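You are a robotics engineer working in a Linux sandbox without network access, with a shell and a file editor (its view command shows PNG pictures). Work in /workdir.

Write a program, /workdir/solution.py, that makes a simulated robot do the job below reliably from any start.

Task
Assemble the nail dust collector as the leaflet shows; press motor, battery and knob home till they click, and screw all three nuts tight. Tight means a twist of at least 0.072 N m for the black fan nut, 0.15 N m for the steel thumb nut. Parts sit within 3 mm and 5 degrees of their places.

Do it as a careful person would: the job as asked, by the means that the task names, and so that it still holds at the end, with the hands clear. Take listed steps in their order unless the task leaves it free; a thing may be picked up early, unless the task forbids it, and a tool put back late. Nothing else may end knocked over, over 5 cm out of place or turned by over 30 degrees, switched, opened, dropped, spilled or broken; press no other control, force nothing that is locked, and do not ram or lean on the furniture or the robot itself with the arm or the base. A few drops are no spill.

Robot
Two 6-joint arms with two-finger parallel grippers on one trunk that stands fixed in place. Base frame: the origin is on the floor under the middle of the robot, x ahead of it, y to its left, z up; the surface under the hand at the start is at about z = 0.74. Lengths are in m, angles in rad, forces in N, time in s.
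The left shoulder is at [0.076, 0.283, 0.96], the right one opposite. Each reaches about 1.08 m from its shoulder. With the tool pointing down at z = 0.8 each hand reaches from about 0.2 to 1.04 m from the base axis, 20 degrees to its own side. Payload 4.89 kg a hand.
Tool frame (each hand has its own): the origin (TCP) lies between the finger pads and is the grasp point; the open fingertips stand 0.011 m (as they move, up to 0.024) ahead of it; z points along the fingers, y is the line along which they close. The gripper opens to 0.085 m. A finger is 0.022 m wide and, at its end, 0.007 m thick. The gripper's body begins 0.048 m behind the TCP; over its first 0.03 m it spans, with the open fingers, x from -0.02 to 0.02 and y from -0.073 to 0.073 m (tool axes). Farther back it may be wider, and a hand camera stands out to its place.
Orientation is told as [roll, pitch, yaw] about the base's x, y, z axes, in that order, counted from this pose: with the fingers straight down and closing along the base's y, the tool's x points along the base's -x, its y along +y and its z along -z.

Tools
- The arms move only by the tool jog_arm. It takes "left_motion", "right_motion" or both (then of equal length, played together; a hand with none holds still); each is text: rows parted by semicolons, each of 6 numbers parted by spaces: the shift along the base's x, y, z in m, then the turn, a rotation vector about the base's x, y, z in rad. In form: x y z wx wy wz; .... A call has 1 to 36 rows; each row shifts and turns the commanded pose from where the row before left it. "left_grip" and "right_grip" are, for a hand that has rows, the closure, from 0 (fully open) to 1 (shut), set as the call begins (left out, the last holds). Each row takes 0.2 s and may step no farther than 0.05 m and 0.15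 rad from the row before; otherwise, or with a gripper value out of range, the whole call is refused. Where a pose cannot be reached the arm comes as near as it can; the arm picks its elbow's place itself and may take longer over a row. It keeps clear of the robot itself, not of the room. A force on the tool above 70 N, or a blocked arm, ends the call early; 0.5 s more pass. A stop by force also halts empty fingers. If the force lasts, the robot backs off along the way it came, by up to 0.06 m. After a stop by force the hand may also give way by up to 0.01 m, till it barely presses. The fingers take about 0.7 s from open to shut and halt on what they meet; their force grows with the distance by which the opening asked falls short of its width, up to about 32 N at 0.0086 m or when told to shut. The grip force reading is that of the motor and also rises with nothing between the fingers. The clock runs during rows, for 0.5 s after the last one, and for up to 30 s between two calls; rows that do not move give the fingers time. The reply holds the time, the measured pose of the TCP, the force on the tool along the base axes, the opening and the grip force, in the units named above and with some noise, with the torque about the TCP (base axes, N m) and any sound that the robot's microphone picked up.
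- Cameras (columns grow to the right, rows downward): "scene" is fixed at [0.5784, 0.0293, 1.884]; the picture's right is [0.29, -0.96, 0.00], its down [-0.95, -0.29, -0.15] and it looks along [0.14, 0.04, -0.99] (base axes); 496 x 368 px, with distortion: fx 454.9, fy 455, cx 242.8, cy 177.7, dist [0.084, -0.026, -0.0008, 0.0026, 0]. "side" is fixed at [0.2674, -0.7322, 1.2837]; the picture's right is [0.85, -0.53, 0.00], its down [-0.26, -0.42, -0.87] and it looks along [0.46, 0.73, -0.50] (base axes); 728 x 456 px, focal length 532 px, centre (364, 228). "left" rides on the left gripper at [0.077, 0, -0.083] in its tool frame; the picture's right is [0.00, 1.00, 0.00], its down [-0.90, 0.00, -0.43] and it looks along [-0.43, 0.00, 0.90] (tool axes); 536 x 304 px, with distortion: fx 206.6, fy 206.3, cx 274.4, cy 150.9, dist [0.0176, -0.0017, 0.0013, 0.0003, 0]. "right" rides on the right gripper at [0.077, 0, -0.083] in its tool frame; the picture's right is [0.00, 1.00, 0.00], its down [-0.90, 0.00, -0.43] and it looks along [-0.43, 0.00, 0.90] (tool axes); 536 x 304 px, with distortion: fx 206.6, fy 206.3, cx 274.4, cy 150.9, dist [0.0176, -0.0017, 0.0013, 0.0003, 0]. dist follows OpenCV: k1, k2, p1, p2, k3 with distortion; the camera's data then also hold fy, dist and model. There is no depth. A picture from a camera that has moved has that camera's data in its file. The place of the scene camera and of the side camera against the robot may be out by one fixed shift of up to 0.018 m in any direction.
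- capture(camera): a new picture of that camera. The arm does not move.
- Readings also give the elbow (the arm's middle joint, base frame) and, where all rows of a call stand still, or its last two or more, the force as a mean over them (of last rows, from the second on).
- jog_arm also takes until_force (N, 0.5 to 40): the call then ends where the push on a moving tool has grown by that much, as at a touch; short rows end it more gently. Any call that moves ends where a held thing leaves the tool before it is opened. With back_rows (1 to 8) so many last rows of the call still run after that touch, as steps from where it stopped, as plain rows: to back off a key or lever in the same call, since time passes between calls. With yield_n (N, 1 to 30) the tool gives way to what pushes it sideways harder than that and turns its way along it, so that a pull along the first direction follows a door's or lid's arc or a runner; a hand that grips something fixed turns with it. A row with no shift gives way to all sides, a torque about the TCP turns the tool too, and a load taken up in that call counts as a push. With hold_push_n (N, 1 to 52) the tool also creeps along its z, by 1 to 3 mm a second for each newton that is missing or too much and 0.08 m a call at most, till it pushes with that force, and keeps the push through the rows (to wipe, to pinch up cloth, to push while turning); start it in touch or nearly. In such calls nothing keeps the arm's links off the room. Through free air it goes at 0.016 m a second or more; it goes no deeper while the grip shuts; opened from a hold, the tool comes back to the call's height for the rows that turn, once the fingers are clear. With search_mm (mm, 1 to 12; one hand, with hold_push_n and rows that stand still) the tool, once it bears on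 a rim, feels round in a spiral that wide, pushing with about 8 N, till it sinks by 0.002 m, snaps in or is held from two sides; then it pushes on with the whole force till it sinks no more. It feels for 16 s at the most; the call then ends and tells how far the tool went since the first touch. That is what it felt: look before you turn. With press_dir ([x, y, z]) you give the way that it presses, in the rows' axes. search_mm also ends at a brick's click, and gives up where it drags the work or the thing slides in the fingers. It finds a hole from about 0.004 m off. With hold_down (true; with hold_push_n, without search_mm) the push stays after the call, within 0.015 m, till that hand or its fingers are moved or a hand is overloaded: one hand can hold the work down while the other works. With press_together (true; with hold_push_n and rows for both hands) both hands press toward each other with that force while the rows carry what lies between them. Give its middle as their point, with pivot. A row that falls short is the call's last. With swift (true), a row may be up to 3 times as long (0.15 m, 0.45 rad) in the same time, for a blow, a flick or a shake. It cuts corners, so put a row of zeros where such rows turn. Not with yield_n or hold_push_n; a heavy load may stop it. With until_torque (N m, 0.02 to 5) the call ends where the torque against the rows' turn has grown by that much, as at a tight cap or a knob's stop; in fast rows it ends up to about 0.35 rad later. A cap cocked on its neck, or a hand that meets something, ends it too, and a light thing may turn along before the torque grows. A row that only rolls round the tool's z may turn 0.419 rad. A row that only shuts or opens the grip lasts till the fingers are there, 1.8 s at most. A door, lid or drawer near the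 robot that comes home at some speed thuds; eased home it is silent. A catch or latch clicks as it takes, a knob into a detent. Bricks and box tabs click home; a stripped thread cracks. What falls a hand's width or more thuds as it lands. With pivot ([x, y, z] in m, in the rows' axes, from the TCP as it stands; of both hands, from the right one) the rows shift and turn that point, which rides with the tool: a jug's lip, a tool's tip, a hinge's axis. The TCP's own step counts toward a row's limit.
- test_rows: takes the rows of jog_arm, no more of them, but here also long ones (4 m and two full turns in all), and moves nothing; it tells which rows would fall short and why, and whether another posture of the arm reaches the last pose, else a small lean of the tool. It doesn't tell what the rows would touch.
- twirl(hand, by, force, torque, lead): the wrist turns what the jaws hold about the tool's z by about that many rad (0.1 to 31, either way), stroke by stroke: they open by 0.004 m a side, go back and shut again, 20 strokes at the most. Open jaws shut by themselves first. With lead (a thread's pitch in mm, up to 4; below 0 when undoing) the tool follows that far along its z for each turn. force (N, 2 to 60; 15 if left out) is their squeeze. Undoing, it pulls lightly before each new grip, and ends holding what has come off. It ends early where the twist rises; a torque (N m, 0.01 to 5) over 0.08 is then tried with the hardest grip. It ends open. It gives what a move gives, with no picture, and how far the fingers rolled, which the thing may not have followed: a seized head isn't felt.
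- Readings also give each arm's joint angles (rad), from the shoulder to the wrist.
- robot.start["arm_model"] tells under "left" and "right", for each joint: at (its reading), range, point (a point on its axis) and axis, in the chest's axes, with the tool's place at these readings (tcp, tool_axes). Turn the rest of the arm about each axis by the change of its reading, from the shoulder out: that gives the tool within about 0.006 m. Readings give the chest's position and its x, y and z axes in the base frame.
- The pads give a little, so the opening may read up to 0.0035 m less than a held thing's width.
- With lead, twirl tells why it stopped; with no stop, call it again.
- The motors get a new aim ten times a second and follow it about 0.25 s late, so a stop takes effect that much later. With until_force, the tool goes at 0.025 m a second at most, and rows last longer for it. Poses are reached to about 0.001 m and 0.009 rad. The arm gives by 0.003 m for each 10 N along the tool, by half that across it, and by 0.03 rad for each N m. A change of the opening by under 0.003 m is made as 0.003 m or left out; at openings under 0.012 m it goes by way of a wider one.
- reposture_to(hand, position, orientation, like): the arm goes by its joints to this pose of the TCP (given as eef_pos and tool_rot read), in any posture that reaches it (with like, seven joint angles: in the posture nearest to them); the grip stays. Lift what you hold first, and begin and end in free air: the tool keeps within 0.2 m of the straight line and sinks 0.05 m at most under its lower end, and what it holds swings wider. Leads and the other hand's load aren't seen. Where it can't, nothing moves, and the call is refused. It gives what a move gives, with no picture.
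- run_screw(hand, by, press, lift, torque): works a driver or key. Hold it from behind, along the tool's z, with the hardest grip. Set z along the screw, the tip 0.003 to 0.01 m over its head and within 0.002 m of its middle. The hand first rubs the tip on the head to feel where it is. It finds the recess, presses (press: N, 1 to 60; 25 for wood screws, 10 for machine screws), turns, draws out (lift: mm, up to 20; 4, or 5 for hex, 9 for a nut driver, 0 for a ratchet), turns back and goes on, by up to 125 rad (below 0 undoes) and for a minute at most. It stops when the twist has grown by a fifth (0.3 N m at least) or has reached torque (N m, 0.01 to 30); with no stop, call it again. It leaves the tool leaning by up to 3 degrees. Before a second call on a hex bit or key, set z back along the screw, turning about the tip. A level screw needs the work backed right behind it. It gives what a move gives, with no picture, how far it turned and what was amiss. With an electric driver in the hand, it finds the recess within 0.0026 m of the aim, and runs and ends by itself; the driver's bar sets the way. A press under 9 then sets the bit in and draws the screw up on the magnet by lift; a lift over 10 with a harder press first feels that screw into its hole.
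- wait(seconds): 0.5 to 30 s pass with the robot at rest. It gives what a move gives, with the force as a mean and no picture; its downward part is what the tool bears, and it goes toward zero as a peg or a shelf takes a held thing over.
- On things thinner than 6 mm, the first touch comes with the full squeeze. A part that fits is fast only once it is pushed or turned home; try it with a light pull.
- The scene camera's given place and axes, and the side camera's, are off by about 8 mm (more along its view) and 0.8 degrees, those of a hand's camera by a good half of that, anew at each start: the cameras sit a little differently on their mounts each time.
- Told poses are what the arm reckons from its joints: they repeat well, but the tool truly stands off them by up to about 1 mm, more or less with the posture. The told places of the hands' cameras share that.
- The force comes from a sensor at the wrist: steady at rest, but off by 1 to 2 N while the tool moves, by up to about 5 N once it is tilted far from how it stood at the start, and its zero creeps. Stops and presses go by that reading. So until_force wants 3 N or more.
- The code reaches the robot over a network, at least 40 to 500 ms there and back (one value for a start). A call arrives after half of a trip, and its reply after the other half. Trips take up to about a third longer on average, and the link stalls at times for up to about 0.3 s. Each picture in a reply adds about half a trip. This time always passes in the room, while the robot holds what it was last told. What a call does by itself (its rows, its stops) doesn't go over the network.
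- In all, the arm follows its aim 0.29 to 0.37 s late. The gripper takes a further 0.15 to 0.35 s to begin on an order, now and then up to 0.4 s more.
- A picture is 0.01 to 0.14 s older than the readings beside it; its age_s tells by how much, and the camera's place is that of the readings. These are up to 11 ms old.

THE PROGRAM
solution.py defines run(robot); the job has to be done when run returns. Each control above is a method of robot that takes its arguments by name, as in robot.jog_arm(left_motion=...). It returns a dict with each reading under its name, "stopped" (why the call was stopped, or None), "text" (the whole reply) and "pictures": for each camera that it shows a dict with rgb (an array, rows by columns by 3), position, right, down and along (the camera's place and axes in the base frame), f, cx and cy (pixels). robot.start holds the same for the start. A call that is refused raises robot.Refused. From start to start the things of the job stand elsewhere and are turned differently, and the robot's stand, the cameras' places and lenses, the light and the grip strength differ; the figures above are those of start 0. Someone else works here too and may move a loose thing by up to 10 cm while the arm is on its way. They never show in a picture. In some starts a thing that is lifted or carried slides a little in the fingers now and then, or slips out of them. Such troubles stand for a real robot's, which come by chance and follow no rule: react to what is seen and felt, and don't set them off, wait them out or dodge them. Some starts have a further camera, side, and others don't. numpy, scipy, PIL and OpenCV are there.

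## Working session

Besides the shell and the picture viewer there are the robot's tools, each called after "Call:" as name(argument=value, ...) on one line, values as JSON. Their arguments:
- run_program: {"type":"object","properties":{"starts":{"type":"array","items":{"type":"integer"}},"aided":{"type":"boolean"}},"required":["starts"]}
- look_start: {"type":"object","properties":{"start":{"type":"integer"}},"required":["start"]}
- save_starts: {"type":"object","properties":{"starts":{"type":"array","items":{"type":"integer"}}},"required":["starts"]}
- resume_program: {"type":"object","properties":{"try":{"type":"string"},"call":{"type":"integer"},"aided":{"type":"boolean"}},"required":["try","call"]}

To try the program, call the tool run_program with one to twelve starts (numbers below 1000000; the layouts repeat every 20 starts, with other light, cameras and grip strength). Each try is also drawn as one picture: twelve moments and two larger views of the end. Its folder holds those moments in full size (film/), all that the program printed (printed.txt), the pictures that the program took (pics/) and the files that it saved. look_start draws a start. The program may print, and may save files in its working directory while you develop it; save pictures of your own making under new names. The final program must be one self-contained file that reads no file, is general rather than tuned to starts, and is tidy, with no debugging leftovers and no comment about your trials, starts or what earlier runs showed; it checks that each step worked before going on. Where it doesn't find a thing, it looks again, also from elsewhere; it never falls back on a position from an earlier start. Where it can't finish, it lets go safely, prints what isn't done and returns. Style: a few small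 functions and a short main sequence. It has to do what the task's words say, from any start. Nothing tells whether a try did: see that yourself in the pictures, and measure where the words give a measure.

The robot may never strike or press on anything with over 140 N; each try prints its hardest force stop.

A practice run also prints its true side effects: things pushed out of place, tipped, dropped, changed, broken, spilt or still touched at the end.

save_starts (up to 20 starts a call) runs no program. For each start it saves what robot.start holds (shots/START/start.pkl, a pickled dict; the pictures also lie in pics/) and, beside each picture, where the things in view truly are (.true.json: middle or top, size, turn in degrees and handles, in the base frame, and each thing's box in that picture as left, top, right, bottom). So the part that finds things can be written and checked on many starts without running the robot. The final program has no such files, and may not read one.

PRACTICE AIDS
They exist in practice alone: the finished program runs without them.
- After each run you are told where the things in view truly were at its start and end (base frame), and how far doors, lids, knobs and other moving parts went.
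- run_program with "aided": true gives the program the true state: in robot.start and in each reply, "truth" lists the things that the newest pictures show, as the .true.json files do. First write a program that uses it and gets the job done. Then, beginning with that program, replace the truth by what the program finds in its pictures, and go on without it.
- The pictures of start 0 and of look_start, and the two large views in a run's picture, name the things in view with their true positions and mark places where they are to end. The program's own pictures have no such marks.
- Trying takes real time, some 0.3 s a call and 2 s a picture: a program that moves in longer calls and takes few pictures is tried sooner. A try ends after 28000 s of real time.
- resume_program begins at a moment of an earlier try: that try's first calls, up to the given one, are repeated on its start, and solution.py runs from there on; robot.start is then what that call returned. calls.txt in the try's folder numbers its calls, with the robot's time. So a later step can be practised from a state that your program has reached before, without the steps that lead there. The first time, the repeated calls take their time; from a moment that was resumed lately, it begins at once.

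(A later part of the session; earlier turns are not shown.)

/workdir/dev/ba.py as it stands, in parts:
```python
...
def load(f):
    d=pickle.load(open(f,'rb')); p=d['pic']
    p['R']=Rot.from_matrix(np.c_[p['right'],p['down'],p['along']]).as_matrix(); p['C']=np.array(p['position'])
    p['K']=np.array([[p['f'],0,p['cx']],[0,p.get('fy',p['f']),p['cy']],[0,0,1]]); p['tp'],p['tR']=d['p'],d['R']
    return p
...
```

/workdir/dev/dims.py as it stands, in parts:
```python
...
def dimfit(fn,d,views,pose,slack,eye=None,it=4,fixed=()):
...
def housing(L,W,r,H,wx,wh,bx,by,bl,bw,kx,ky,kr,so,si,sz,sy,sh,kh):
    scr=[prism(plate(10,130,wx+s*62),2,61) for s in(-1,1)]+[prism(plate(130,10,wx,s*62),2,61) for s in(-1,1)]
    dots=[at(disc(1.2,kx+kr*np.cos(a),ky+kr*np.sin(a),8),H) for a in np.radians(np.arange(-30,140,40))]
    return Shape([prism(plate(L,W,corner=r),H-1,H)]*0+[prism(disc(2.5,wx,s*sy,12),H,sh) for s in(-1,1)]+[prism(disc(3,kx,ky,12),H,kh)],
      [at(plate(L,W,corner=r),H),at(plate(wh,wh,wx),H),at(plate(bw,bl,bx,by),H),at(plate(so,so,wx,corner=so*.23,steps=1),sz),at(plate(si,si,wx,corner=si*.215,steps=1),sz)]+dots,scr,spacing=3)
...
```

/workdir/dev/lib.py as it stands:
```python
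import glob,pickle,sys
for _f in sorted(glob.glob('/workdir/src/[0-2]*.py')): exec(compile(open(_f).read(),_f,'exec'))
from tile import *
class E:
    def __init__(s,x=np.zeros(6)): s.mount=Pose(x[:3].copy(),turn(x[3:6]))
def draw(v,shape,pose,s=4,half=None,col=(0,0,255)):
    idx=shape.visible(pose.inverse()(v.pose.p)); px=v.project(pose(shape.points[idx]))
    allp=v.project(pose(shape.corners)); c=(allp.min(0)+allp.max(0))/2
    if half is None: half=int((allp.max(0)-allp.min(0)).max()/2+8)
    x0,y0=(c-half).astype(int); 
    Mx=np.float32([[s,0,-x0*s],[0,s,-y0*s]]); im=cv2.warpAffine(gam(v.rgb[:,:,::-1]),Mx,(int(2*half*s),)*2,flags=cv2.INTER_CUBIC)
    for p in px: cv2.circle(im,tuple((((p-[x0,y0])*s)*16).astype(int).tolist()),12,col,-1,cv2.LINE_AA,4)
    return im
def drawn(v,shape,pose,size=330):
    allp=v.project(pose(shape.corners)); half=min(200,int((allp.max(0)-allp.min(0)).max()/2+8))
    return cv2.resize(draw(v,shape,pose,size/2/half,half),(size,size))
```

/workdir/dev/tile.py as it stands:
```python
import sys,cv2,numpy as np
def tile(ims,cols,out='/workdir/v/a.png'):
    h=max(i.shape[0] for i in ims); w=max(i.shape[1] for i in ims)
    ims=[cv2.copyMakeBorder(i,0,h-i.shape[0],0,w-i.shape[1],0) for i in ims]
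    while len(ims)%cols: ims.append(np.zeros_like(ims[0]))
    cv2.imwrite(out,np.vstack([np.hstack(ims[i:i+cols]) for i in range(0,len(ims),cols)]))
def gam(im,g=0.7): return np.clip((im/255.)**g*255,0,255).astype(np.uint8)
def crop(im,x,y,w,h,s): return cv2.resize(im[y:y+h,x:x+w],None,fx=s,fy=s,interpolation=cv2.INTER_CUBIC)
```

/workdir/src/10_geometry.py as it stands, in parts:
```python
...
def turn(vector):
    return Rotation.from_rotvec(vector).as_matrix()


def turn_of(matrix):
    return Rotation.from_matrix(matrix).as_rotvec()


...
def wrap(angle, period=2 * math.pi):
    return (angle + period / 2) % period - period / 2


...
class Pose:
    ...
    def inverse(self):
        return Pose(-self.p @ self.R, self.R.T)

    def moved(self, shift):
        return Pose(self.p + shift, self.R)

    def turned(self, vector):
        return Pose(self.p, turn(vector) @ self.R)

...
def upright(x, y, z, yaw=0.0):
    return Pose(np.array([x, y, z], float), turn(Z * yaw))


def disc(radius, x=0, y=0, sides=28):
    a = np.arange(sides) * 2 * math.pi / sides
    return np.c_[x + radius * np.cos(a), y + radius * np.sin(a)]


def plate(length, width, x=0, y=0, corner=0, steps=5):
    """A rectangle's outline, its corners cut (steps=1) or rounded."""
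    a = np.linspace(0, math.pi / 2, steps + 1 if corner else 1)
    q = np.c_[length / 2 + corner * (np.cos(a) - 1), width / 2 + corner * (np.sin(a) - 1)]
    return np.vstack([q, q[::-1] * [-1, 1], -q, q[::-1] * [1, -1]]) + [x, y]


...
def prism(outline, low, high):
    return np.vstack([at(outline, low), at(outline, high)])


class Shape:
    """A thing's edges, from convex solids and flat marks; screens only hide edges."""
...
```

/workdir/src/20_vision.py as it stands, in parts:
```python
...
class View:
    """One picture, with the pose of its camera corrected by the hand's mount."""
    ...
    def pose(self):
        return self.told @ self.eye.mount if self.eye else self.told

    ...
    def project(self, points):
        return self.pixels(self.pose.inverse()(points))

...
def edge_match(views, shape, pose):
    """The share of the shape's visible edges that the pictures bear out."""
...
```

Call:
run_program(starts=[2])

```text
start 2: the program crashed; ended at 0 s after 0 calls; force stops 0; side effects: none; picture: runs/005_start2/film.png
truly, at the start (base frame, m): dust collector housing middle [0.606, -0.029, 0.79], turned -92.0 degrees; fan impeller middle [0.685, 0.214, 0.761], turned -90.0 degrees; pleated filter middle [0.668, 0.385, 0.76], turned 77.0 degrees; copper grille middle [0.663, -0.25, 0.764], turned -90.0 degrees; wrist pad middle [0.643, -0.423, 0.762], turned -157.0 degrees; fan motor middle [0.554, 0.373, 0.77], turned 135.0 degrees; black fan nut middle [0.606, 0.239, 0.755], turned 131.0 degrees; steel thumb nut middle [0.448, -0.237, 0.747], turned 0.0 degrees; steel thumb nut middle [0.456, -0.313, 0.747], turned 47.0 degrees; battery pack middle [0.393, -0.269, 0.762], turned 176.0 degrees; speed knob middle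 [0.546, 0.186, 0.756], turned -170.0 degrees; right dust collector parts board middle [0.623, -0.302, 0.744], turned -90.0 degrees; left dust collector parts board middle [0.623, 0.282, 0.744], turned -90.0 degrees; dust collector leaflet middle [0.863, -0.01, 0.873], turned -90.0 degrees
truly, at the end (base frame, m): dust collector housing middle [0.606, -0.029, 0.79], turned -92.0 degrees; fan impeller middle [0.685, 0.214, 0.761], turned -90.0 degrees; pleated filter middle [0.668, 0.385, 0.76], turned 77.0 degrees; copper grille middle [0.663, -0.25, 0.764], turned -90.0 degrees; wrist pad middle [0.643, -0.423, 0.762], turned -157.0 degrees; fan motor middle [0.554, 0.373, 0.77], turned 135.0 degrees; black fan nut middle [0.606, 0.239, 0.755], turned 131.0 degrees; steel thumb nut middle [0.448, -0.237, 0.747], turned 0.0 degrees; steel thumb nut middle [0.456, -0.313, 0.747], turned 47.0 degrees; battery pack middle [0.393, -0.269, 0.762], turned 176.0 degrees; speed knob middle [0.546, 0.186, 0.756], turned -170.0 degrees; right dust collector parts board middle [0.623, -0.302, 0.744], turned -90.0 degrees; left dust collector parts board middle [0.623, 0.282, 0.744], turned -90.0 degrees; dust collector leaflet middle [0.863, -0.01, 0.873], turned -90.0 degrees
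Traceback (most recent call last):
  File "solution.py", line 38, in run
    for t in robot.start['truth']: T.setdefault(t['name'],np.array(t['centre']))
             ~~~~~~~~~~~^^^^^^^^^
KeyError: 'truth'
```

Call:
run_program(starts=[2], aided=true)

```text
start 2: the program ran to its end; ended at 206 s after 144 calls; force stops 0; side effects: none; picture: runs/006_start2/film.png
truly, at the start (base frame, m): dust collector housing middle [0.606, -0.029, 0.79], turned -92.0 degrees; fan impeller middle [0.685, 0.214, 0.761], turned -90.0 degrees; pleated filter middle [0.668, 0.385, 0.76], turned 77.0 degrees; copper grille middle [0.663, -0.25, 0.764], turned -90.0 degrees; wrist pad middle [0.643, -0.423, 0.762], turned -157.0 degrees; fan motor middle [0.554, 0.373, 0.77], turned 135.0 degrees; black fan nut middle [0.606, 0.239, 0.755], turned 131.0 degrees; steel thumb nut middle [0.448, -0.237, 0.747], turned 0.0 degrees; steel thumb nut middle [0.456, -0.313, 0.747], turned 47.0 degrees; battery pack middle [0.393, -0.269, 0.762], turned 176.0 degrees; speed knob middle [0.546, 0.186, 0.756], turned -170.0 degrees; right dust collector parts board middle [0.623, -0.302, 0.744], turned -90.0 degrees; left dust collector parts board middle [0.623, 0.282, 0.744], turned -90.0 degrees; dust collector leaflet middle [0.863, -0.01, 0.873], turned -90.0 degrees
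truly, at the end (base frame, m): dust collector housing middle [0.606, -0.029, 0.79], turned -92.0 degrees; fan impeller middle [0.685, 0.214, 0.761], turned -90.0 degrees; pleated filter middle [0.668, 0.385, 0.76], turned 77.0 degrees; copper grille middle [0.663, -0.25, 0.764], turned -90.0 degrees; wrist pad middle [0.643, -0.423, 0.762], turned -157.0 degrees; fan motor middle [0.554, 0.373, 0.77], turned 135.0 degrees; black fan nut middle [0.606, 0.239, 0.755], turned 131.0 degrees; steel thumb nut middle [0.448, -0.237, 0.747], turned 0.0 degrees; steel thumb nut middle [0.456, -0.313, 0.747], turned 47.0 degrees; battery pack middle [0.393, -0.269, 0.762], turned 176.0 degrees; speed knob middle [0.546, 0.186, 0.756], turned -170.0 degrees; right dust collector parts board middle [0.623, -0.302, 0.744], turned -90.0 degrees; left dust collector parts board middle [0.623, 0.282, 0.744], turned -90.0 degrees
] 0.0851 0.3 None
+10 81.1 [0.4202, -0.0294, 0.7606] [-0.002, 0.002, 0.0] [0.3, -0.2, -0.5] 0.0851 0.2 None
grip 0.15 84.1 [0.4198, -0.0306, 0.9003] [-0.002, 0.002, 0.0] [0.2, 0.1, -0.3] 0.0723 0.1 None
grip 0.30 87.4 [0.42, -0.0297, 0.9001] [-0.002, 0.002, 0.0] [0.3, -0.1, -0.6] 0.0591 0.1 None
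touch 93.5 [0.42, -0.0299, 0.7591] [0.002, -0.005, 0.0] [0.8, 0.2, 1.0] 0.0591 0.5 stopped in row 18 (right hand): the force on the tool changed by as much as was asked; the commanded pose now lies on the row's line, as far along as the tool got
zero 94.8 [0.42, -0.0299, 0.7592] [0.002, -0.005, 0.0] [0.4, 0.1, 0.9] 0.0591 0.1 None
+10 95.9 [0.4198, -0.0299, 0.769] [0.003, -0.005, 0.0] [0.2, -0.2, -0.3] 0.0591 0.1 None
grip 0.45 98.6 [0.4201, -0.0299, 0.9003] [0.0, 0.0, 0.0] [0.1, 0.0, -0.5] 0.0472 0.1 None
grip 0.55 101.7 [0.4201, -0.0299, 0.9003] [0.0, 0.0, 0.0] [-0.5, 0.1, -0.5] 0.0383 0.0 None
touch 107.0 [0.4203, -0.0298, 0.7627] [0.0, 0.0, 0.0] [0.4, 0.1, 0.5] 0.0383 0.0 stopped in row 14 (right hand): the force on the tool changed by as much as was asked; the commanded pose now lies on the row's line, as far along as the tool got
zero 108.2 [0.4203, -0.0298, 0.7628] [0.0, 0.0, 0.0] [0.4, 0.0, 0.1] 0.0383 0.1 None
+10 109.3 [0.4201, -0.0301, 0.7728] [0.0, 0.0, 0.0] [0.3, -0.4, -0.5] 0.0383 0.1 None
grip 0.70 112.1 [0.4202, -0.0302, 0.8999] [0.0, 0.0, 0.0] [0.1, -0.2, -0.9] 0.0251 0.1 None
touch 117.3 [0.4199, -0.0294, 0.7638] [0.0, 0.0, 0.0] [0.0, -0.3, 0.3] 0.0251 0.0 stopped in row 14 (right hand): the force on the tool changed by as much as was asked; the commanded pose now lies on the row's line, as far along as the tool got
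zero 118.6 [0.4199, -0.0294, 0.7638] [0.0, 0.0, 0.0] [-0.2, -0.1, 0.0] 0.0251 0.1 None
+10 119.6 [0.4199, -0.0294, 0.7741] [0.0, 0.0, 0.0] [0.0, 0.1, -0.8] 0.0251 0.0 None
grip 0.80 122.4 [0.4199, -0.0302, 0.9] [0.0, 0.0, 0.0] [0.2, -0.5, 0.1] 0.0172 0.0 None
grip 0.90 125.7 [0.4199, -0.0302, 0.9] [0.0, 0.0, 0.0] [-0.1, -0.3, -0.1] 0.0089 0.0 None
grip 1.00 128.9 [0.4199, -0.0302, 0.9] [0.0, 0.0, 0.0] [0.1, -0.3, -0.2] 0.0 33.5 None
touch 134.0 [0.4206, -0.0295, 0.764] [0.0, 0.0, 0.0] [-0.2, -0.2, 0.4] 0.0 33.0 stopped in row 13 (right hand): the force on the tool changed by as much as was asked; the commanded pose now lies on the row's line, as far along as the tool got
zero 135.3 [0.4205, -0.0295, 0.764] [0.0, 0.0, 0.0] [-0.2, -0.1, 0.0] 0.0 33.2 None
+10 136.4 [0.4203, -0.0296, 0.7735] [0.0, 0.0, 0.0] [0.1, 0.2, -0.7] 0.0 33.5 None
```

```bash
cd /workdir/runs/006_start2; head -54 printed.txt | cut -c1-170; /workdir/py -c "
from tile import *
tile([gam(cv2.imread(f'g{k:03d}.png'),0.5) for k in (0,30,55,70,90,100)],3)"
```

```text
go 4.3 [0.4194, -0.0296, 0.8999] [-0.003, -0.002, 0.0] [0.2, -0.1, -0.3] 0.0851 0.1 None
x+.3 err mm [-0.5  0.1 -0.1] mrad [0. 0. 0.] 6.7
x+.3 err mm [-0.2  0.   0. ] mrad [0. 0. 0.] 7.9
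x+.3 err mm [-0.6  0.   0.1] mrad [0. 0. 0.] 9.2
x+.3 err mm [-0.9  0.   0.1] mrad [0. 0. 0.] 10.5
x+.3 err mm [-0.2 -0.2  0. ] mrad [0. 0. 0.] 11.8
x+.3 err mm [-0.5 -0.2  0.1] mrad [0. 0. 0.] 13.1
x+.3 err mm [-0.8 -0.2  0. ] mrad [0. 0. 0.] 14.3
x+.3 err mm [-0.1 -0.3  0.1] mrad [0. 0. 0.] 15.6
yaw+2 err mm [-0.2 -0.2  0.1] mrad [ 0.  0. -2.] 16.9
yaw+2 err mm [-0.2 -0.3  0.1] mrad [ 0.  0. -4.] 18.2
yaw+2 err mm [-0.2 -0.3  0.1] mrad [0. 0. 3.] 19.4
yaw+2 err mm [-0.2 -0.2  0.1] mrad [0. 0. 1.] 20.7
yaw+2 err mm [-0.2 -0.3  0.1] mrad [ 0.  0. -1.] 22.0
yaw+2 err mm [-0.2 -0.2  0.1] mrad [ 0.  0. -3.] 23.3
yaw+2 err mm [-0.2 -0.2  0.1] mrad [ 0.  0. -5.] 24.6
yaw+2 err mm [-0.2 -0.3  0.1] mrad [0. 0. 2.] 25.9
big err mm [-0.2  0.6 -0.1] mrad [-6.  2. -3.] 27.3
 still err mm [-0.3  0.6 -0.3] mrad [-6.  2. -3.] 28.4
 dither err mm [-0.2  0.6 -0. ] mrad [-6.  2. -3.] 29.9
 dither rot err mm [-0.4  0.4 -0.2] mrad [-1.  2.  2.] 31.4
big err mm [ 0.   0.4 -0.7] mrad [-3.  0. -2.] 32.9
 still err mm [ 0.   0.4 -0.5] mrad [-1. -1. -2.] 33.9
 dither err mm [0.  0.4 0.4] mrad [-1. -1. -2.] 35.4
 dither rot err mm [-0.1  0.4  0.3] mrad [-3.  0. -0.] 36.9
big err mm [ 0.1 -0.2 -0.1] mrad [ 0. -0. -1.] 38.4
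 still err mm [ 0.1 -0.1 -0.1] mrad [ 0. -0. -1.] 39.5
 dither err mm [ 0.1 -0.1  0.3] mrad [ 0. -0. -1.] 40.9
 dither rot err mm [0.1 0.  0.3] mrad [ 0. -0. -1.] 42.4
big err mm [-0.3 -0.2 -0.3] mrad [ 3. -1.  0.] 43.9
 still err mm [-0.4 -0.2 -0.2] mrad [ 3. -1.  0.] 45.0
 dither err mm [-0.4 -0.3  0.2] mrad [ 3. -1.  0.] 46.5
 dither rot err mm [-0.4 -0.3  0.2] mrad [ 3. -1.  4.] 47.9
big err mm [-0.5 -0.4  0. ] mrad [-3.  1.  1.] 49.4
 still err mm [-0.6 -0.4  0.2] mrad [-3. -0.  1.] 50.5
 dither err mm [-0.6 -0.4 -0.1] mrad [-3. -0.  1.] 52.0
 dither rot err mm [-0.5 -0.4 -0.1] mrad [-2. -1. -1.] 53.5
big err mm [-0.  -0.1  0.2] mrad [-3. -1. -4.] 54.9
 still err mm [ 0.1 -0.2  0.1] mrad [-3. -1. -4.] 56.0
 dither err mm [ 0.1 -0.2 -0.2] mrad [-3. -1. -4.] 57.5
 dither rot err mm [-0.  -0.2 -0.2] mrad [-4. -1.  1.] 59.0
small+dither err mm [ 0.4 -0.3  0.1] mrad [-1.  1. -3.] 60.5
small+dither err mm [-0.1 -0.2 -0.3] mrad [ 0. -3. -1.] 61.9
small+dither err mm [-0.1  0.  -0.1] mrad [ 4. -3. -3.] 63.4
small+dither err mm [-0.6  0.1  0.3] mrad [ 2. -1. -1.] 64.9
small+dither err mm [-0.4 -0.5  0.1] mrad [ 3. -0. -0.] 66.4
small+dither err mm [-0.2 -0.4 -0.1] mrad [ 2.  1. -1.] 67.8
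dict_keys(['stopped', 'text', 'taken', 'truth', 'pictures'])
grip 0.00 70.7 [0.4201, -0.0296, 0.8999] [0.0, -0.002, 0.0] [0.5, -0.1, -0.3] 0.0851 0.0 None
touch 78.8 [0.4203, -0.0296, 0.7509] [-0.002, 0.002, 0.0] [0.0, 0.2, 0.8] 0.0851 0.4 stopped in row 28 (right hand): the force on the tool changed by as much as was asked
time_s: 78.8
left_eef_pos: [0.4996, 0.4502, 1.05]
left_tool_rot: [0.0, 0.0, 0.0]
left_wrist_force: [0.0, -0.3, -0.2]
```

View /workdir/v/a.png

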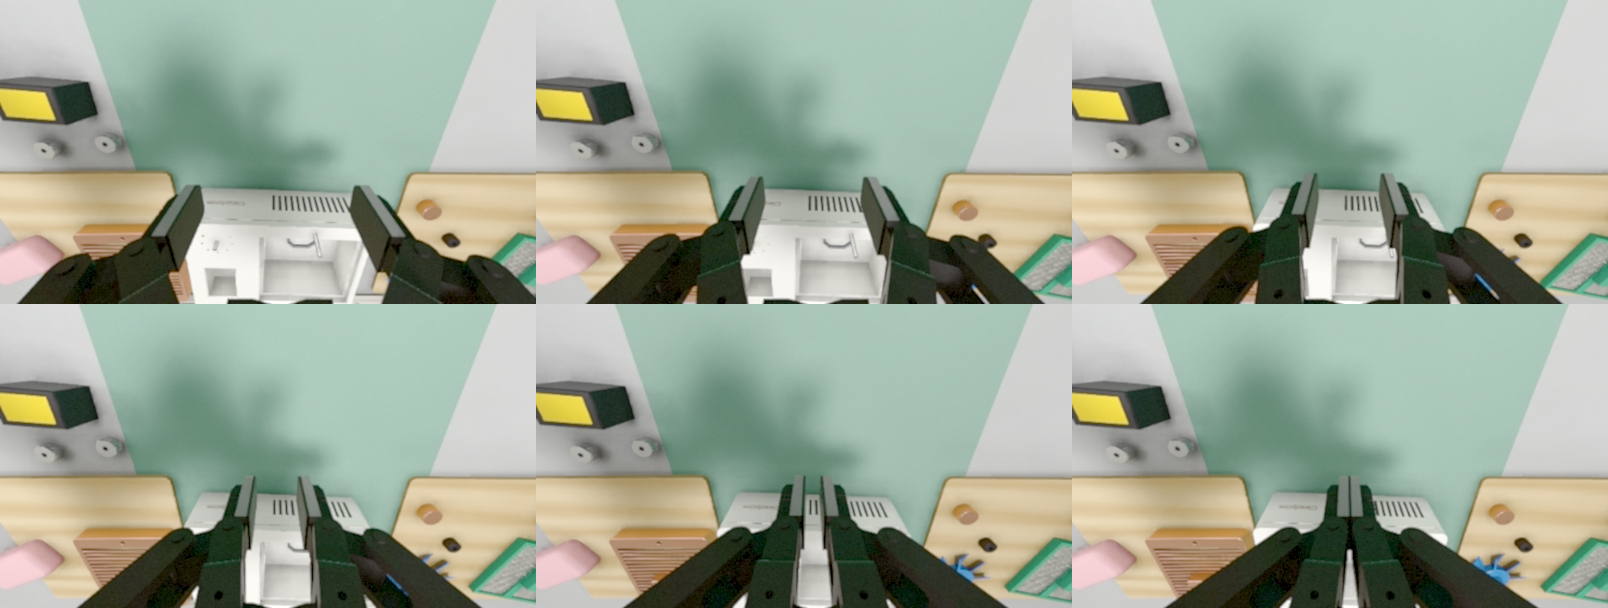

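```bash
cd /workdir; cat > dev/dims3.py <<'E'
from dims import *
import dims
def V(n,h,run='006'):
    d=pickle.load(open(f'/workdir/runs/{run}_start2/{n}.pkl','rb')); v=View(d['pic'],EY[h])
    m=v.free; cv2.fillPoly(m,[np.array([[0,215],[120,225],[165,182],[203,182],[205,230],[165,304],[0,304]]),np.array([[536,215],[430,225],[383,182],[348,182],[346,230],[380,304],[536,304]])],0)
    return v
EY[1].mount=E().mount
hd=dict(L=224,W=164,r=10,H=70,wx=-42,wh=124.5,bx=72.5,by=23.5,bl=60.5,bw=40,kx=72,ky=-55,kr=18,so=47,si=38.5,sz=9,sy=73,sh=100,kh=80)
views=[V('h%d'%k,1) for k in range(6)]
p=fit(views,housing(**hd),upright(.606,-.029,.74,np.radians(-92)),FZ,reaches=(16,12,10,8,6,4,3,2),eye=EY[1])
ims=dimfit(housing,hd,views,p,FZ,EY[1],fixed=('L','H'))[:4]
r=np.radians
def vs(t,h): return [V(t+str(k),h) for k in range(4)]+[V(t+str(k),h,'003') for k in range(4)]
def gri(a,b,c,h,ia,ib,hy,hr,tl,tw,th): return Shape([prism(plate(a,b,corner=c),0,h),prism(plate(tl,tw),h,th)],[at(plate(ia,ib),h)]+[at(disc(hr,0,s*hy,14),h) for s in(-1,1)],spacing=3)
def pad(a,b,c,z0,z1,h,e): return Shape([np.vstack([prism(plate(a,b,corner=c),z0,z1),at(plate(a-2*e,b-2*e,corner=c-e*0.6),h)])],spacing=2)
def bat(a,b,h,la,lb): return Shape([prism(plate(a,b),0,h)],[at(plate(la,lb),h)],spacing=2)
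def nut(r,h,hr,z0): return Shape([prism(disc(r),z0,h)],[at(disc(hr,sides=14),h)])
FZ[2]=1e-4
ims+=dimfit(gri,dict(a=140,b=164,c=10,h=20,ia=124,ib=124,hy=73,hr=3,tl=46,tw=14,th=33),vs('gri',1),upright(.663,-.25,.748,r(-90)),FZ,it=5)[:4]
ims+=dimfit(pad,dict(a=56,b=96,c=12,z0=6,z1=24,h=29,e=4),vs('pad',1),upright(.643,-.423,.748,r(-157)),FZ)[:4]
ims+=dimfit(bat,dict(a=38,b=60,h=44,la=28,lb=46),[V('bat%d'%k,1,'003') for k in range(4)],upright(.393,-.269,.74,r(176)),FZ)[::2]
ims+=dimfit(nut,dict(r=12,h=13,hr=3,z0=1),[V('tn%d'%k,1,'003') for k in (0,1,3)],upright(.448,-.237,.74),FZ)[1:]
tile([cv2.resize(i,(330,330),interpolation=cv2.INTER_AREA) for i in ims[4:]],4)
np.save('/workdir/dev/mountR.npy',np.r_[EY[1].mount.p,turn_of(EY[1].mount.R)])
E
time ./py dev/dims3.py 2>&1 | tail -20
```

```text
housing {'L': 224, 'W': 163.94, 'r': 10.59, 'H': 70, 'wx': -41.87, 'wh': 124.14, 'bx': 72.43, 'by': 23.65, 'bl': 59.39, 'bw': 39.35, 'kx': 72.07, 'ky': -54.73, 'kr': 17.98, 'so': 46.47, 'si': 38.16, 'sz': 9.73, 'sy': 72.82, 'sh': 97.01, 'kh': 79.55} [605.77 -28.14 738.2 ] yaw -92.99 tilt 0.25 match 0.73
  mount [-0.23  1.14 -0.43] [-0.451 -0.187  0.355]
gri {'a': 139.07, 'b': 161.33, 'c': 7.97, 'h': 19.97, 'ia': 125.61, 'ib': 124.46, 'hy': 72.64, 'hr': 2.7, 'tl': 46.94, 'tw': 14.77, 'th': 32.4} [ 662.51 -248.88  746.86] yaw -90.73 tilt 0.09 match 0.60
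pad {'a': 53.54, 'b': 94.81, 'c': 11.42, 'z0': 1.3, 'z1': 20.11, 'h': 27.56, 'e': 3.4} [ 641.88 -422.02  747.6 ] yaw -158.03 tilt 0.13 match 0.32
bat {'a': 37.31, 'b': 58.96, 'h': 42.05, 'la': 26.93, 'lb': 45.28} [ 392.27 -267.78  740.  ] yaw 174.92 tilt 0.05 match 0.67
nut {'r': 11.14, 'h': 11.04, 'hr': 3.0, 'z0': -3.22} [ 447.93 -235.49  740.02] yaw -0.62 tilt 0.01 match 0.53
real	0m24.503s
user	0m24.484s
sys	0m0.188s
```

```bash
cd /workdir; cat > dev/fing.py <<'E'
from dims import *
import json
R0=np.diag([-1.,1,-1])
# nominal mount from the start readings
ps=[];Rs=[]
for s in range(20):
    d=pickle.load(open(f'shots/{s}/start.pkl','rb'))
    for h in('left','right'):
        v=View(d['pictures'][h]); t=Pose(np.array(d[h+'_eef_pos']),Rotation.from_euler('xyz',d[h+'_tool_rot']).as_matrix()@R0)
        m=t.inverse()@v.told; ps.append(m.p); Rs.append(m.R)
print(np.mean(ps,0),np.std(ps,0),Rotation.from_matrix(Rs).mean().as_matrix().round(5))
CAM=Pose(np.mean(ps,0),Rotation.from_matrix(Rs).mean().as_matrix())
EY[0].mount=E(np.load('/workdir/dev/mountL.npy')).mount
def pad(x0,x1,w,t,tip,ln):
    return Shape([prism(plate(x1-x0,t,(x0+x1)/2,s*(w+t)/2),tip-ln,tip) for s in(-1,1)],spacing=1.5)
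# express views in the tool frame
views=[]
for k in range(11):
    v=V('h%d'%k,0); v.free[:]=1; v.told=CAM; views.append(v)
ims=dimfit(pad,dict(x0=-11,x1=11,w=85,t=7,tip=11,ln=37),views,upright(0,0,0),np.full(6,1e-6),fixed=())
tile([cv2.resize(draw(views[k],pad(-11,11,85.1,7,11,37.5),upright(0,0,0),4,140),None,fx=1,fy=1)[330:800] for k in (3,6)],1)
E
time ./py dev/fing.py
```

```text
[ 7.67275649e-02  2.94950512e-05 -8.28519417e-02] [0.00073434 0.00061486 0.00056158] [[ 9.0000e-05 -9.0272e-01 -4.3023e-01]
 [ 1.0000e+00 -9.0000e-05  4.1000e-04]
 [-4.1000e-04 -4.3023e-01  9.0272e-01]]
pad {'x0': -10.51, 'x1': 11.63, 'w': 85.48, 't': 6.19, 'tip': 10.85, 'ln': 36.96} [-0.  0.  0.] yaw -0.00 tilt 0.00 match 0.42
real	0m2.267s
user	0m2.320s
sys	0m0.116s
```

View /workdir/v/a.png

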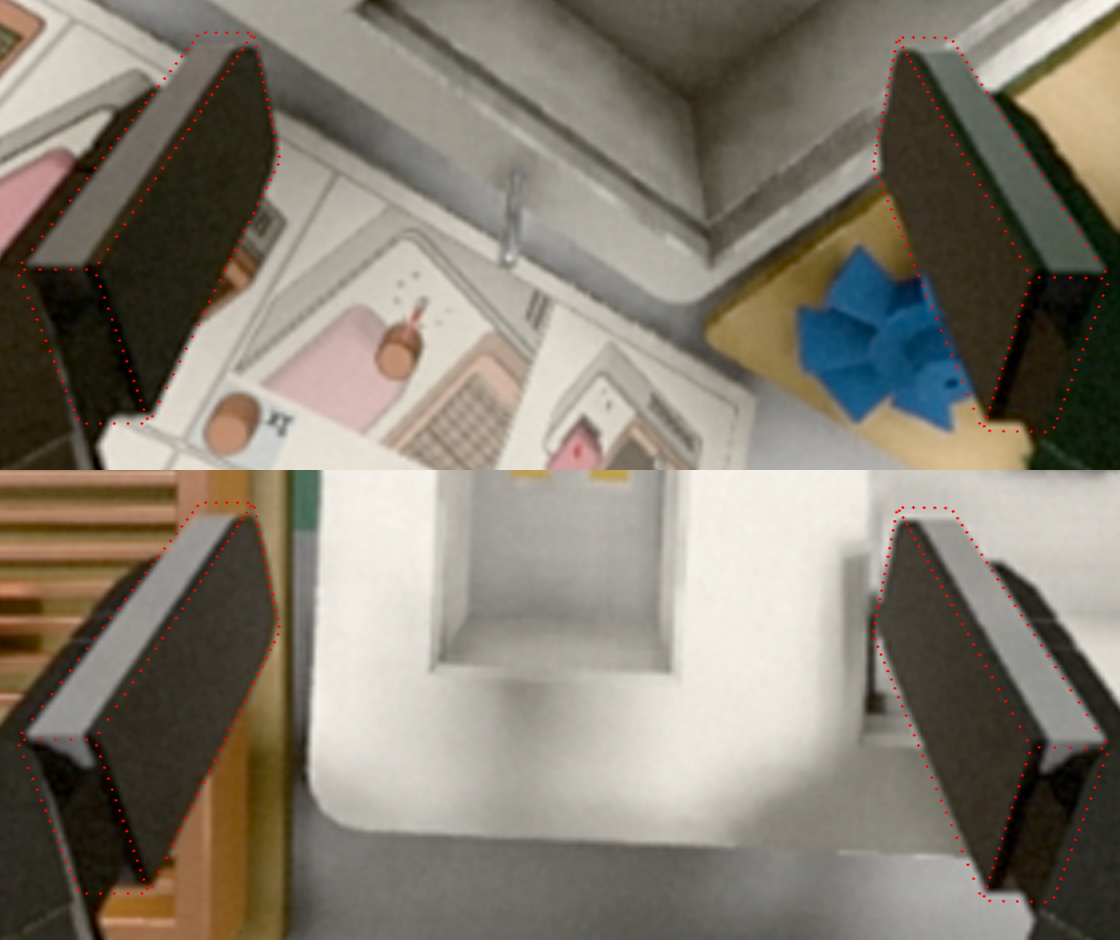

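```bash
cd /workdir; cat > dev/off.py <<'E'
from lib import *
np.set_printoptions(suppress=True,precision=2,linewidth=150)
for run,pat in (('003','[hkfm]*[0-3]'),('003','[bt]*[0-3]'),('006','[hp]*[0-4]')):
    fs=sorted(glob.glob(f'runs/{run}_start2/{pat}.pkl')); D=[pickle.load(open(f,'rb')) for f in fs]
    A=np.vstack([np.c_[d['R'],np.eye(3)] for d in D]); b=np.concatenate([d['pic']['position']-d['p'] for d in D])
    x=np.linalg.lstsq(A,b,rcond=None)[0]; print(run,pat,x*1e3,'rms',np.std(A@x-b)*1e3)
    print(np.array([np.r_[d['p'],(d['pic']['position']-d['p']-d['R']@[0.0767,0,-0.0829])*1e3,turn_of(d['R'].T@View(d['pic']).told.R@np.array([[0,-.90272,-.43023],[1,0,0],[0,-.43023,.90272]]).T)*1e3] for d in D])[::3])
E
./py dev/off.py
```

```text
003 [hkfm]*[0-3] [ 76.86  -0.03 -83.11  -1.2   -0.61   0.41] rms 0.18387586230480296
[[ 0.69  0.38  0.82 -1.12 -0.86  0.63 -1.81 -0.07 -0.33]
 [ 0.67  0.38  0.84 -1.42 -0.6   0.5  -0.52  0.87  0.1 ]
 [ 0.55 -0.03  0.9  -1.48 -0.75  0.31  0.61  0.43  1.23]
 [ 0.58  0.19  0.79 -1.43 -0.4   0.74 -0.8   0.39  1.1 ]
 [ 0.55  0.18  0.81 -0.98 -0.14  0.45 -1.07  0.77  1.96]
 [ 0.52  0.37  0.84 -1.48 -0.46  0.51  0.41  0.29  2.36]]
003 [bt]*[0-3] [ 76.87  -0.19 -83.06  -0.23   0.66  -0.87] rms 0.14372317161719936
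[[ 0.42 -0.27  0.81 -0.53  0.43 -0.86 -1.05 -1.22  1.21]
 [ 0.39 -0.26  0.83 -0.09  0.51 -0.8  -0.11 -0.22  1.52]
 [ 0.43 -0.24  0.8  -0.39  0.4  -0.81 -1.06  0.01  1.53]]
006 [hp]*[0-4] [ 76.84  -0.02 -83.3   -0.3    0.52  -1.03] rms 0.16716708151742338
[[ 0.61 -0.02  0.91 -0.43  0.57 -0.55  0.09  0.75  0.54]
 [ 0.56 -0.03  0.89 -0.68  0.17 -0.59  0.24  0.24  1.86]
 [ 0.61 -0.42  0.83 -0.37  0.68 -0.64 -0.24  0.85  2.09]]
```

```bash
cd /workdir; cat > src/25_models.py <<'E'


# ---------------------------------------------------------------- the kit (mm, z up from each foot)

WELL, BAY, DIAL, STUD_Y, DECK = (-42, 0), (72.4, 23.6), (72.1, -54.9), 73, 70

DECK_MARKS = [at(plate(224, 164, corner=10), DECK), at(plate(40.2, 60.2, *BAY), DECK)] + [
    at(disc(1.2, DIAL[0] + 18 * math.cos(a), DIAL[1] + 18 * math.sin(a), 8), DECK)
    for a in np.radians([-30, 10, 50, 90, 130])]
WELL_MARKS = [at(plate(124.3, 124.3, *WELL), DECK)]
SOCKET_MARKS = [at(plate(47, 47, *WELL, 10.8, 1), 9), at(plate(38.3, 38.3, *WELL, 8.2, 1), 9)]
WELL_WALLS = [prism(plate(10, 130, WELL[0] + s * 62), 2, 61) for s in (-1, 1)] + [
    prism(plate(130, 10, WELL[0], s * 62), 2, 61) for s in (-1, 1)]
STUDS = [prism(disc(2.5, WELL[0], s * STUD_Y, 12), DECK, 99) for s in (-1, 1)]
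HOUSING = Shape(STUDS, DECK_MARKS + WELL_MARKS + SOCKET_MARKS, WELL_WALLS, spacing=3)
BLADE = np.array([[25, 6.5, 11.8], [25, -6.5, 0], [51.7, -11, 0], [51.7, 11, 11.8]])
BLADES = [np.vstack([BLADE + [0, 0.6, -0.6], BLADE - [0, 0.6, -0.6]]) * MM @ turn(Z * k * math.pi / 4)
          for k in range(8)]
SHAPES = dict(
    motor=Shape([prism(plate(37.6, 37.6, corner=8, steps=1), 0, 16), prism(disc(2.5, sides=12), 18, 43)],
                [at(disc(11.7), 18)]),
    impeller=Shape([prism(disc(26), 0, 11), prism(disc(12.6), 11, 25.5), *BLADES],
                   [at(disc(2.6, sides=14), 25.5)], spacing=2.5),
    fan_nut=Shape([prism(disc(9.7), 1, 13.7)], [at(disc(2.9, sides=14), 13.7)]),
    filter=Shape([prism(plate(124, 124), 0, 11.5), prism(plate(14, 40), 11.5, 23.5)],
                 [at(plate(49, 112, s * 31.5), 11.5) for s in (-1, 1)], spacing=3),
    grille=Shape([prism(plate(140, 164, corner=9), 0, 20), prism(plate(47, 14.5), 20, 33)],
                 [at(plate(126, 126), 20)] + [at(disc(2.8, 0, s * STUD_Y, 14), 20) for s in (-1, 1)], spacing=3),
    thumb_nut=Shape([prism(disc(11.6), 1, 12.8)], [at(disc(3, sides=14), 12.8)]),
    battery=Shape([prism(plate(38, 60), 0, 44)], [at(plate(27.6, 46), 44)], spacing=2),
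    pad=Shape([np.vstack([prism(plate(55.5, 96, corner=12), 5, 23), at(plate(48, 88.5, corner=10), 29)])], spacing=2),
    knob=Shape([prism(disc(12.7), 0, 15.8)]))
E
cat > src/30_hand.py <<'E'


# ---------------------------------------------------------------- the hands

DOWN = np.diag([-1.0, 1.0, -1.0])
CAMERA = Pose(np.array([0.07686, 0, -0.0831]),
              Rotation.from_matrix([[0, -0.9027, -0.4302], [1, 0, 0], [0, -0.4302, 0.9027]]).as_matrix())
OPEN = 0.0851
STILL = np.zeros(6)


def tip_reach(opening):
    """How far the fingertips stand ahead of the TCP."""
    return np.interp(opening / MM, [0, 25, 38, 48, 59, 72, 85], [24, 23.8, 22.7, 21.3, 19.1, 15.6, 10.9]) * MM


def finger_solids(opening):
    w, tip = opening / MM / 2, tip_reach(opening) / MM
    for s in (-1, 1):
        yield prism(plate(22, 7, 0, s * (w + 3.5)), tip - 38, tip)
        yield np.vstack([at(plate(15, 6, 0, s * (w + 7)), tip - 6),
                         prism(plate(28, 22, 0, s * (w + 13)), tip - 58, tip - 38)])
        yield np.vstack([prism(plate(30, 14, 0, s * (w + 23)), tip - 52, tip - 44), at(plate(40, 52, 0, s * 48), -70)])


def facing(yaw, pitch=0.0):
    return turn(Z * yaw) @ turn(Y * pitch) @ DOWN


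def heading(tool_R):
    return Pose(None, tool_R @ DOWN).yaw


class Hand:
    def __init__(self, robot, side):
        self.robot, self.side = robot, side
        self.sign = 1 if side == "left" else -1
        self.mount = Pose(np.zeros(3), np.eye(3))
        self.camera_offsets = []
        self.read(robot.start)
        self.aim = self.pose

    def read(self, reply):
        self.reply = reply
        rot = Rotation.from_euler("xyz", reply[self.side + "_tool_rot"]).as_matrix()
        self.pose = Pose(np.array(reply[self.side + "_eef_pos"], float), rot @ DOWN)
        self.opening = reply[self.side + "_grip_width"]
        self.force = np.array(reply[self.side + "_wrist_force"], float)

    def jog(self, rows, opening=None, **options):
        """Plays the rows; tells whether they all ran."""
        if opening is not None:
            options[self.side + "_grip"] = float(np.clip(1 - opening / OPEN, 0, 1))
        options[self.side + "_motion"] = "; ".join(" ".join(f"{v:.5f}" for v in row) for row in rows)
        self.read(self.robot.jog_arm(**options))
        for row in rows:
            self.aim = self.aim.moved(row[:3]).turned(row[3:])
        trust = 1.0 if self.reply["stopped"] or "hold_push_n" in options else 0.4 * (not np.any(rows[-1]))
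        self.aim = self.aim.moved(trust * (self.pose.p - self.aim.p)).turned(
            trust * turn_of(self.pose.R @ self.aim.R.T))
        return not self.reply["stopped"]

    def rows_along(self, goals, step):
        """Rows through the goals; the wrist turns by way of straight ahead, never past its end."""
        rows, here = [], self.aim
        for goal in goals:
            yaws = np.array([heading(here.R), heading(goal.R)])
            lean, last_lean = turn(-Z * yaws[0]) @ here.R, turn(-Z * yaws[1]) @ goal.R
            tip, shift = turn_of(last_lean @ lean.T), goal.p - here.p
            count = max(1, math.ceil(max(np.linalg.norm(shift) / step,
                                         math.hypot(yaws[1] - yaws[0], np.linalg.norm(tip)) / 0.135)))
            Rs = [turn(Z * np.interp(t, [0, 1], yaws)) @ turn(tip * t) @ lean for t in np.linspace(0, 1, count + 1)]
            rows += [np.r_[shift / count, turn_of(b @ a.T)] for a, b in zip(Rs, Rs[1:])]
            here = goal
        return rows

    def go(self, *goals, step=0.04, opening=None, rest=1, **options):
        rows = self.rows_along(goals, step) + [STILL] * rest
        return all(self.jog(rows[i:i + 36], opening, **options) for i in range(0, len(rows), 36))

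    def set_opening(self, opening):
        self.jog([STILL] * 4, opening)

    def look(self):
        view = View(self.robot.capture(camera=self.side)["pictures"][self.side], self, opening=self.opening)
        self.camera_offsets.append(view.told.p - self.pose(CAMERA.p))
        view.told = view.told.moved(-np.median(self.camera_offsets[-9:], axis=0))
        view.tool = view.told @ CAMERA.inverse()
        for solid in finger_solids(self.opening):
            outline = cv2.convexHull(view.project(view.tool(solid)).astype(np.int32))
            cv2.fillConvexPoly(view.free, outline, 0)
        view.free = cv2.erode(view.free, np.ones((5, 5), np.uint8), borderValue=0)
        return view

    def look_at(self, point, distance, yaw=0.0, pitch=0.0):
        R = facing(yaw, pitch)
        self.go(Pose(point - R @ CAMERA(Z * distance), R))
        return self.look()
E
cat > dev/exp_common.py <<'E'


import pickle, os, time
LOG=[]
_look=Hand.look
def look(self):
    v=_look(self); n=len(LOG); LOG.append(0)
    pickle.dump(dict(rgb=v.rgb,told=(v.told.p,v.told.R),f=v.f,centre=v.centre,dist=v.dist,opening=v.opening,side=self.side,mount=(self.mount.p,self.mount.R),time=self.reply['time_s']),open('view%03d.pkl'%n,'wb')); v.n=n
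    return v
Hand.look=look
np.set_printoptions(suppress=True,precision=1,linewidth=170)
def fmt(p): return '%s y%.1f t%.1f'%(p.p*1e3,np.degrees(p.yaw),np.degrees(p.tilt))
def show(h,tag):
    r=h.reply; extra=[l for l in r['text'].split('\n') if not any(k in l for k in ('time_s','_eef_pos','_tool_rot','_wrist_','_grip_width','_finger_force','joint','_elbow','chest'))]
    print(' ',tag,r['time_s'],h.pose.p*1e3,'F',h.force,'T',np.round(np.array(r[h.side+'_wrist_torque'])*100),'w %.1f'%(h.opening*1e3),'|',' / '.join(extra)[:330],flush=True)
NAMES={'fan motor':'motor','fan impeller':'impeller','black fan nut':'fan_nut','pleated filter':'filter','copper grille':'grille','steel thumb nut':'thumb_nut','battery pack':'battery','wrist pad':'pad','speed knob':'knob','dust collector housing':'housing'}
def truth(r):
    T={}
    for t in r['truth']:
        if t['name'] in NAMES: T.setdefault(NAMES[t['name']],[]).append(upright(*t['centre'][:2],t['foot_top_z'][0],np.radians(t['yaw'])))
    return T
FLAT=np.array([.01,.01,.001,1e-3,1e-3,.2]); HELD=np.array([.002,.002,.002,.03,.03,.03])
def calibrate(h,H):
    c=H([0,0,.06]); views=[]
    h.go(Pose(np.array([c[0]-.1,c[1]+.1*h.sign,1.0]),DOWN))
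    for off,d,yaw,pitch in (((0,.08),.22,0,.1),((0,-.08),.22,0,.1),((0,0),.2,-1.4,0),((0,0),.2,0,-.45),((0,0),.2,1.4,.3),((.02,0),.17,0,.44)):
        views.append(h.look_at(c+[off[0],off[1]*h.sign,0],d,yaw,pitch))
    H=fit(views,HOUSING,H,[.01,.01,.0005,.002,.002,.1],reaches=(14,12,10,8,6,4,3,2,2,2),eye=h)
    print(h.side,'housing',fmt(H),'match %.2f'%edge_match(views,HOUSING,H),'mount',h.mount.p*1e3,turn_of(h.mount.R)*1e3)
    return H
def park(h): h.go(Pose(np.r_[h.pose.p[:2],max(h.pose.p[2],.95)],h.aim.R),Pose(np.array([.45,.4*h.sign,1.02]),DOWN),opening=OPEN)
def pick(h,name,P,axis,grip_z,width,extra=.016,yaws=None):
    S=SHAPES[name]; top=S.corners[:,2].max(); c=P([0,0,top/2])
    h.go(Pose(np.r_[h.pose.p[:2],max(h.pose.p[2],.92)],h.aim.R),Pose(c+[0,0,.16],DOWN),opening=OPEN)
    d=.15 if name not in('filter','grille') else .19
    views=[h.look_at(c,d+.01,0,-.35),h.look_at(c,d,0,.3)]
    P=fit(views,S,P,FLAT); print(name,'seen',fmt(P),'match %.2f'%edge_match(views,S,P))
    yaw=wrap(P.yaw+axis[0],axis[1]) if axis else 0
    g=Pose(P([0,0,grip_z+tip_reach(width)]),facing(yaw))
    h.go(g.moved(Z*.05),opening=width+extra); h.go(g.moved(Z*.004),step=.01); h.go(g,step=.002); show(h,'down')
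    h.set_opening(0); show(h,'shut')
    inh=h.pose.inverse()@P; v=h.look(); Q=fit([v],S,P,HELD); print('  held0',v.n,fmt(Pose(np.zeros(3),DOWN)@v.tool.inverse()@Q),'expected',fmt(Pose(np.zeros(3),DOWN)@inh),'%.2f'%edge_match([v],S,Q))
    h.go(h.aim.moved(Z*.02),Pose(np.r_[h.aim.p[:2],.93],h.aim.R),step=.02); show(h,'lift')
    return inh
def hover(h,name,inh,H,local,period,clear,HS=HOUSING,yaw0=0.):
    S=SHAPES[name]
    def goal(H,inh):
        T=H@local
        cand=[(T@upright(0,0,0,k*period))@inh.inverse() for k in range(round(2*np.pi/period))] if period else [Pose(T.p,turn(Z*yaw0)@(Pose(0,facing(0)).R@inh.R))@inh.inverse()]
        return min(cand,key=lambda g:abs(heading(g.R)-yaw0))
    g=goal(H,inh)
    h.go(Pose(np.r_[g.p[:2],.93],g.R),g.moved(Z*clear),step=.03)
    v=h.look(); Q=fit([v],S,v.tool@inh,HELD); H2=fit([v],HS,H,[.003,.003,1e-4,1e-4,1e-4,.02],reaches=(4,3,2,2))
    print('  held1',v.n,fmt(Pose(np.zeros(3),DOWN)@v.tool.inverse()@Q),'%.2f'%edge_match([v],S,Q),'housing',fmt(H2),'%.2f'%edge_match([v],HS,H2))
    return goal(H,inh)
def descend(h,g,start,force=5,beyond=.003):
    h.go(g.moved(Z*(start+.005)),step=.01); h.go(g.moved(Z*start),step=.002)
    h.go(g.moved(-Z*beyond),step=.0015,until_force=force,rest=0); show(h,'descend (rel %s)'%((h.pose.p-g.p)*1e3))
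def press(h,g,f,n=10,**kw):
    h.jog([STILL]*n,hold_push_n=f,**kw); show(h,'press %s %s (rel %s)'%(f,kw,(h.pose.p-g.p)*1e3))
def release(h,w):
    h.set_opening(w); show(h,'open'); h.go(h.aim.moved(Z*.03),Pose(np.r_[h.aim.p[:2],.92],h.aim.R),step=.015)
def check(h,name,T):
    S=SHAPES[name]; c=T([0,0,.02]); h.go(h.aim,opening=OPEN)
    views=[h.look_at(c,.19,0,.1),h.look_at(c,.19,0,.44)]
    Q=fit(views,S,T,[.005,.005,.01,.05,.05,.1]); print(name,'check',views[0].n,fmt(T.inverse()@Q),'%.2f'%edge_match(views,S,Q))
E
cat > dev/exp1.py <<'E'
def run(robot):
    L,R=Hand(robot,'left'),Hand(robot,'right'); T=truth(robot.start)
    park(R); H=calibrate(L,T['housing'][0])
    pickle.dump(((L.mount.p,L.mount.R),(H.p,H.R),{k:[(p.p,p.R) for p in v] for k,v in T.items()}),open('state.pkl','wb'))
    inh=pick(L,'motor',T['motor'][0],(0,np.pi/2),.008,.038)
    loc=upright(-.042,0,.004); g=hover(L,'motor',inh,H,loc,np.pi/2,.07)
    descend(L,g,.012); press(L,g,10); press(L,g,25); press(L,g,35); release(L,.046); check(L,'motor',H@loc)
    inh=pick(L,'impeller',T['impeller'][0],None,.014,.025)
    loc=upright(-.042,0,.022); g=hover(L,'impeller',inh,H,loc,0,.07)
    descend(L,g,.033); press(L,g,6); release(L,.034); check(L,'impeller',H@loc)
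    inh=pick(L,'fan_nut',T['fan_nut'][0],None,.003,.02)
    loc=upright(-.042,0,.047); g=hover(L,'fan_nut',inh,H,loc,0,.05)
    descend(L,g,.012,beyond=.008); press(L,g,5)
E
cat > mk <<'E'
#!/bin/bash
cd /workdir; cat src/[0-3]*.py dev/exp_common.py "$@" > solution.py; python3 -m py_compile solution.py
E
chmod +x mk; ./mk dev/exp1.py
```

```text
(no output)
```

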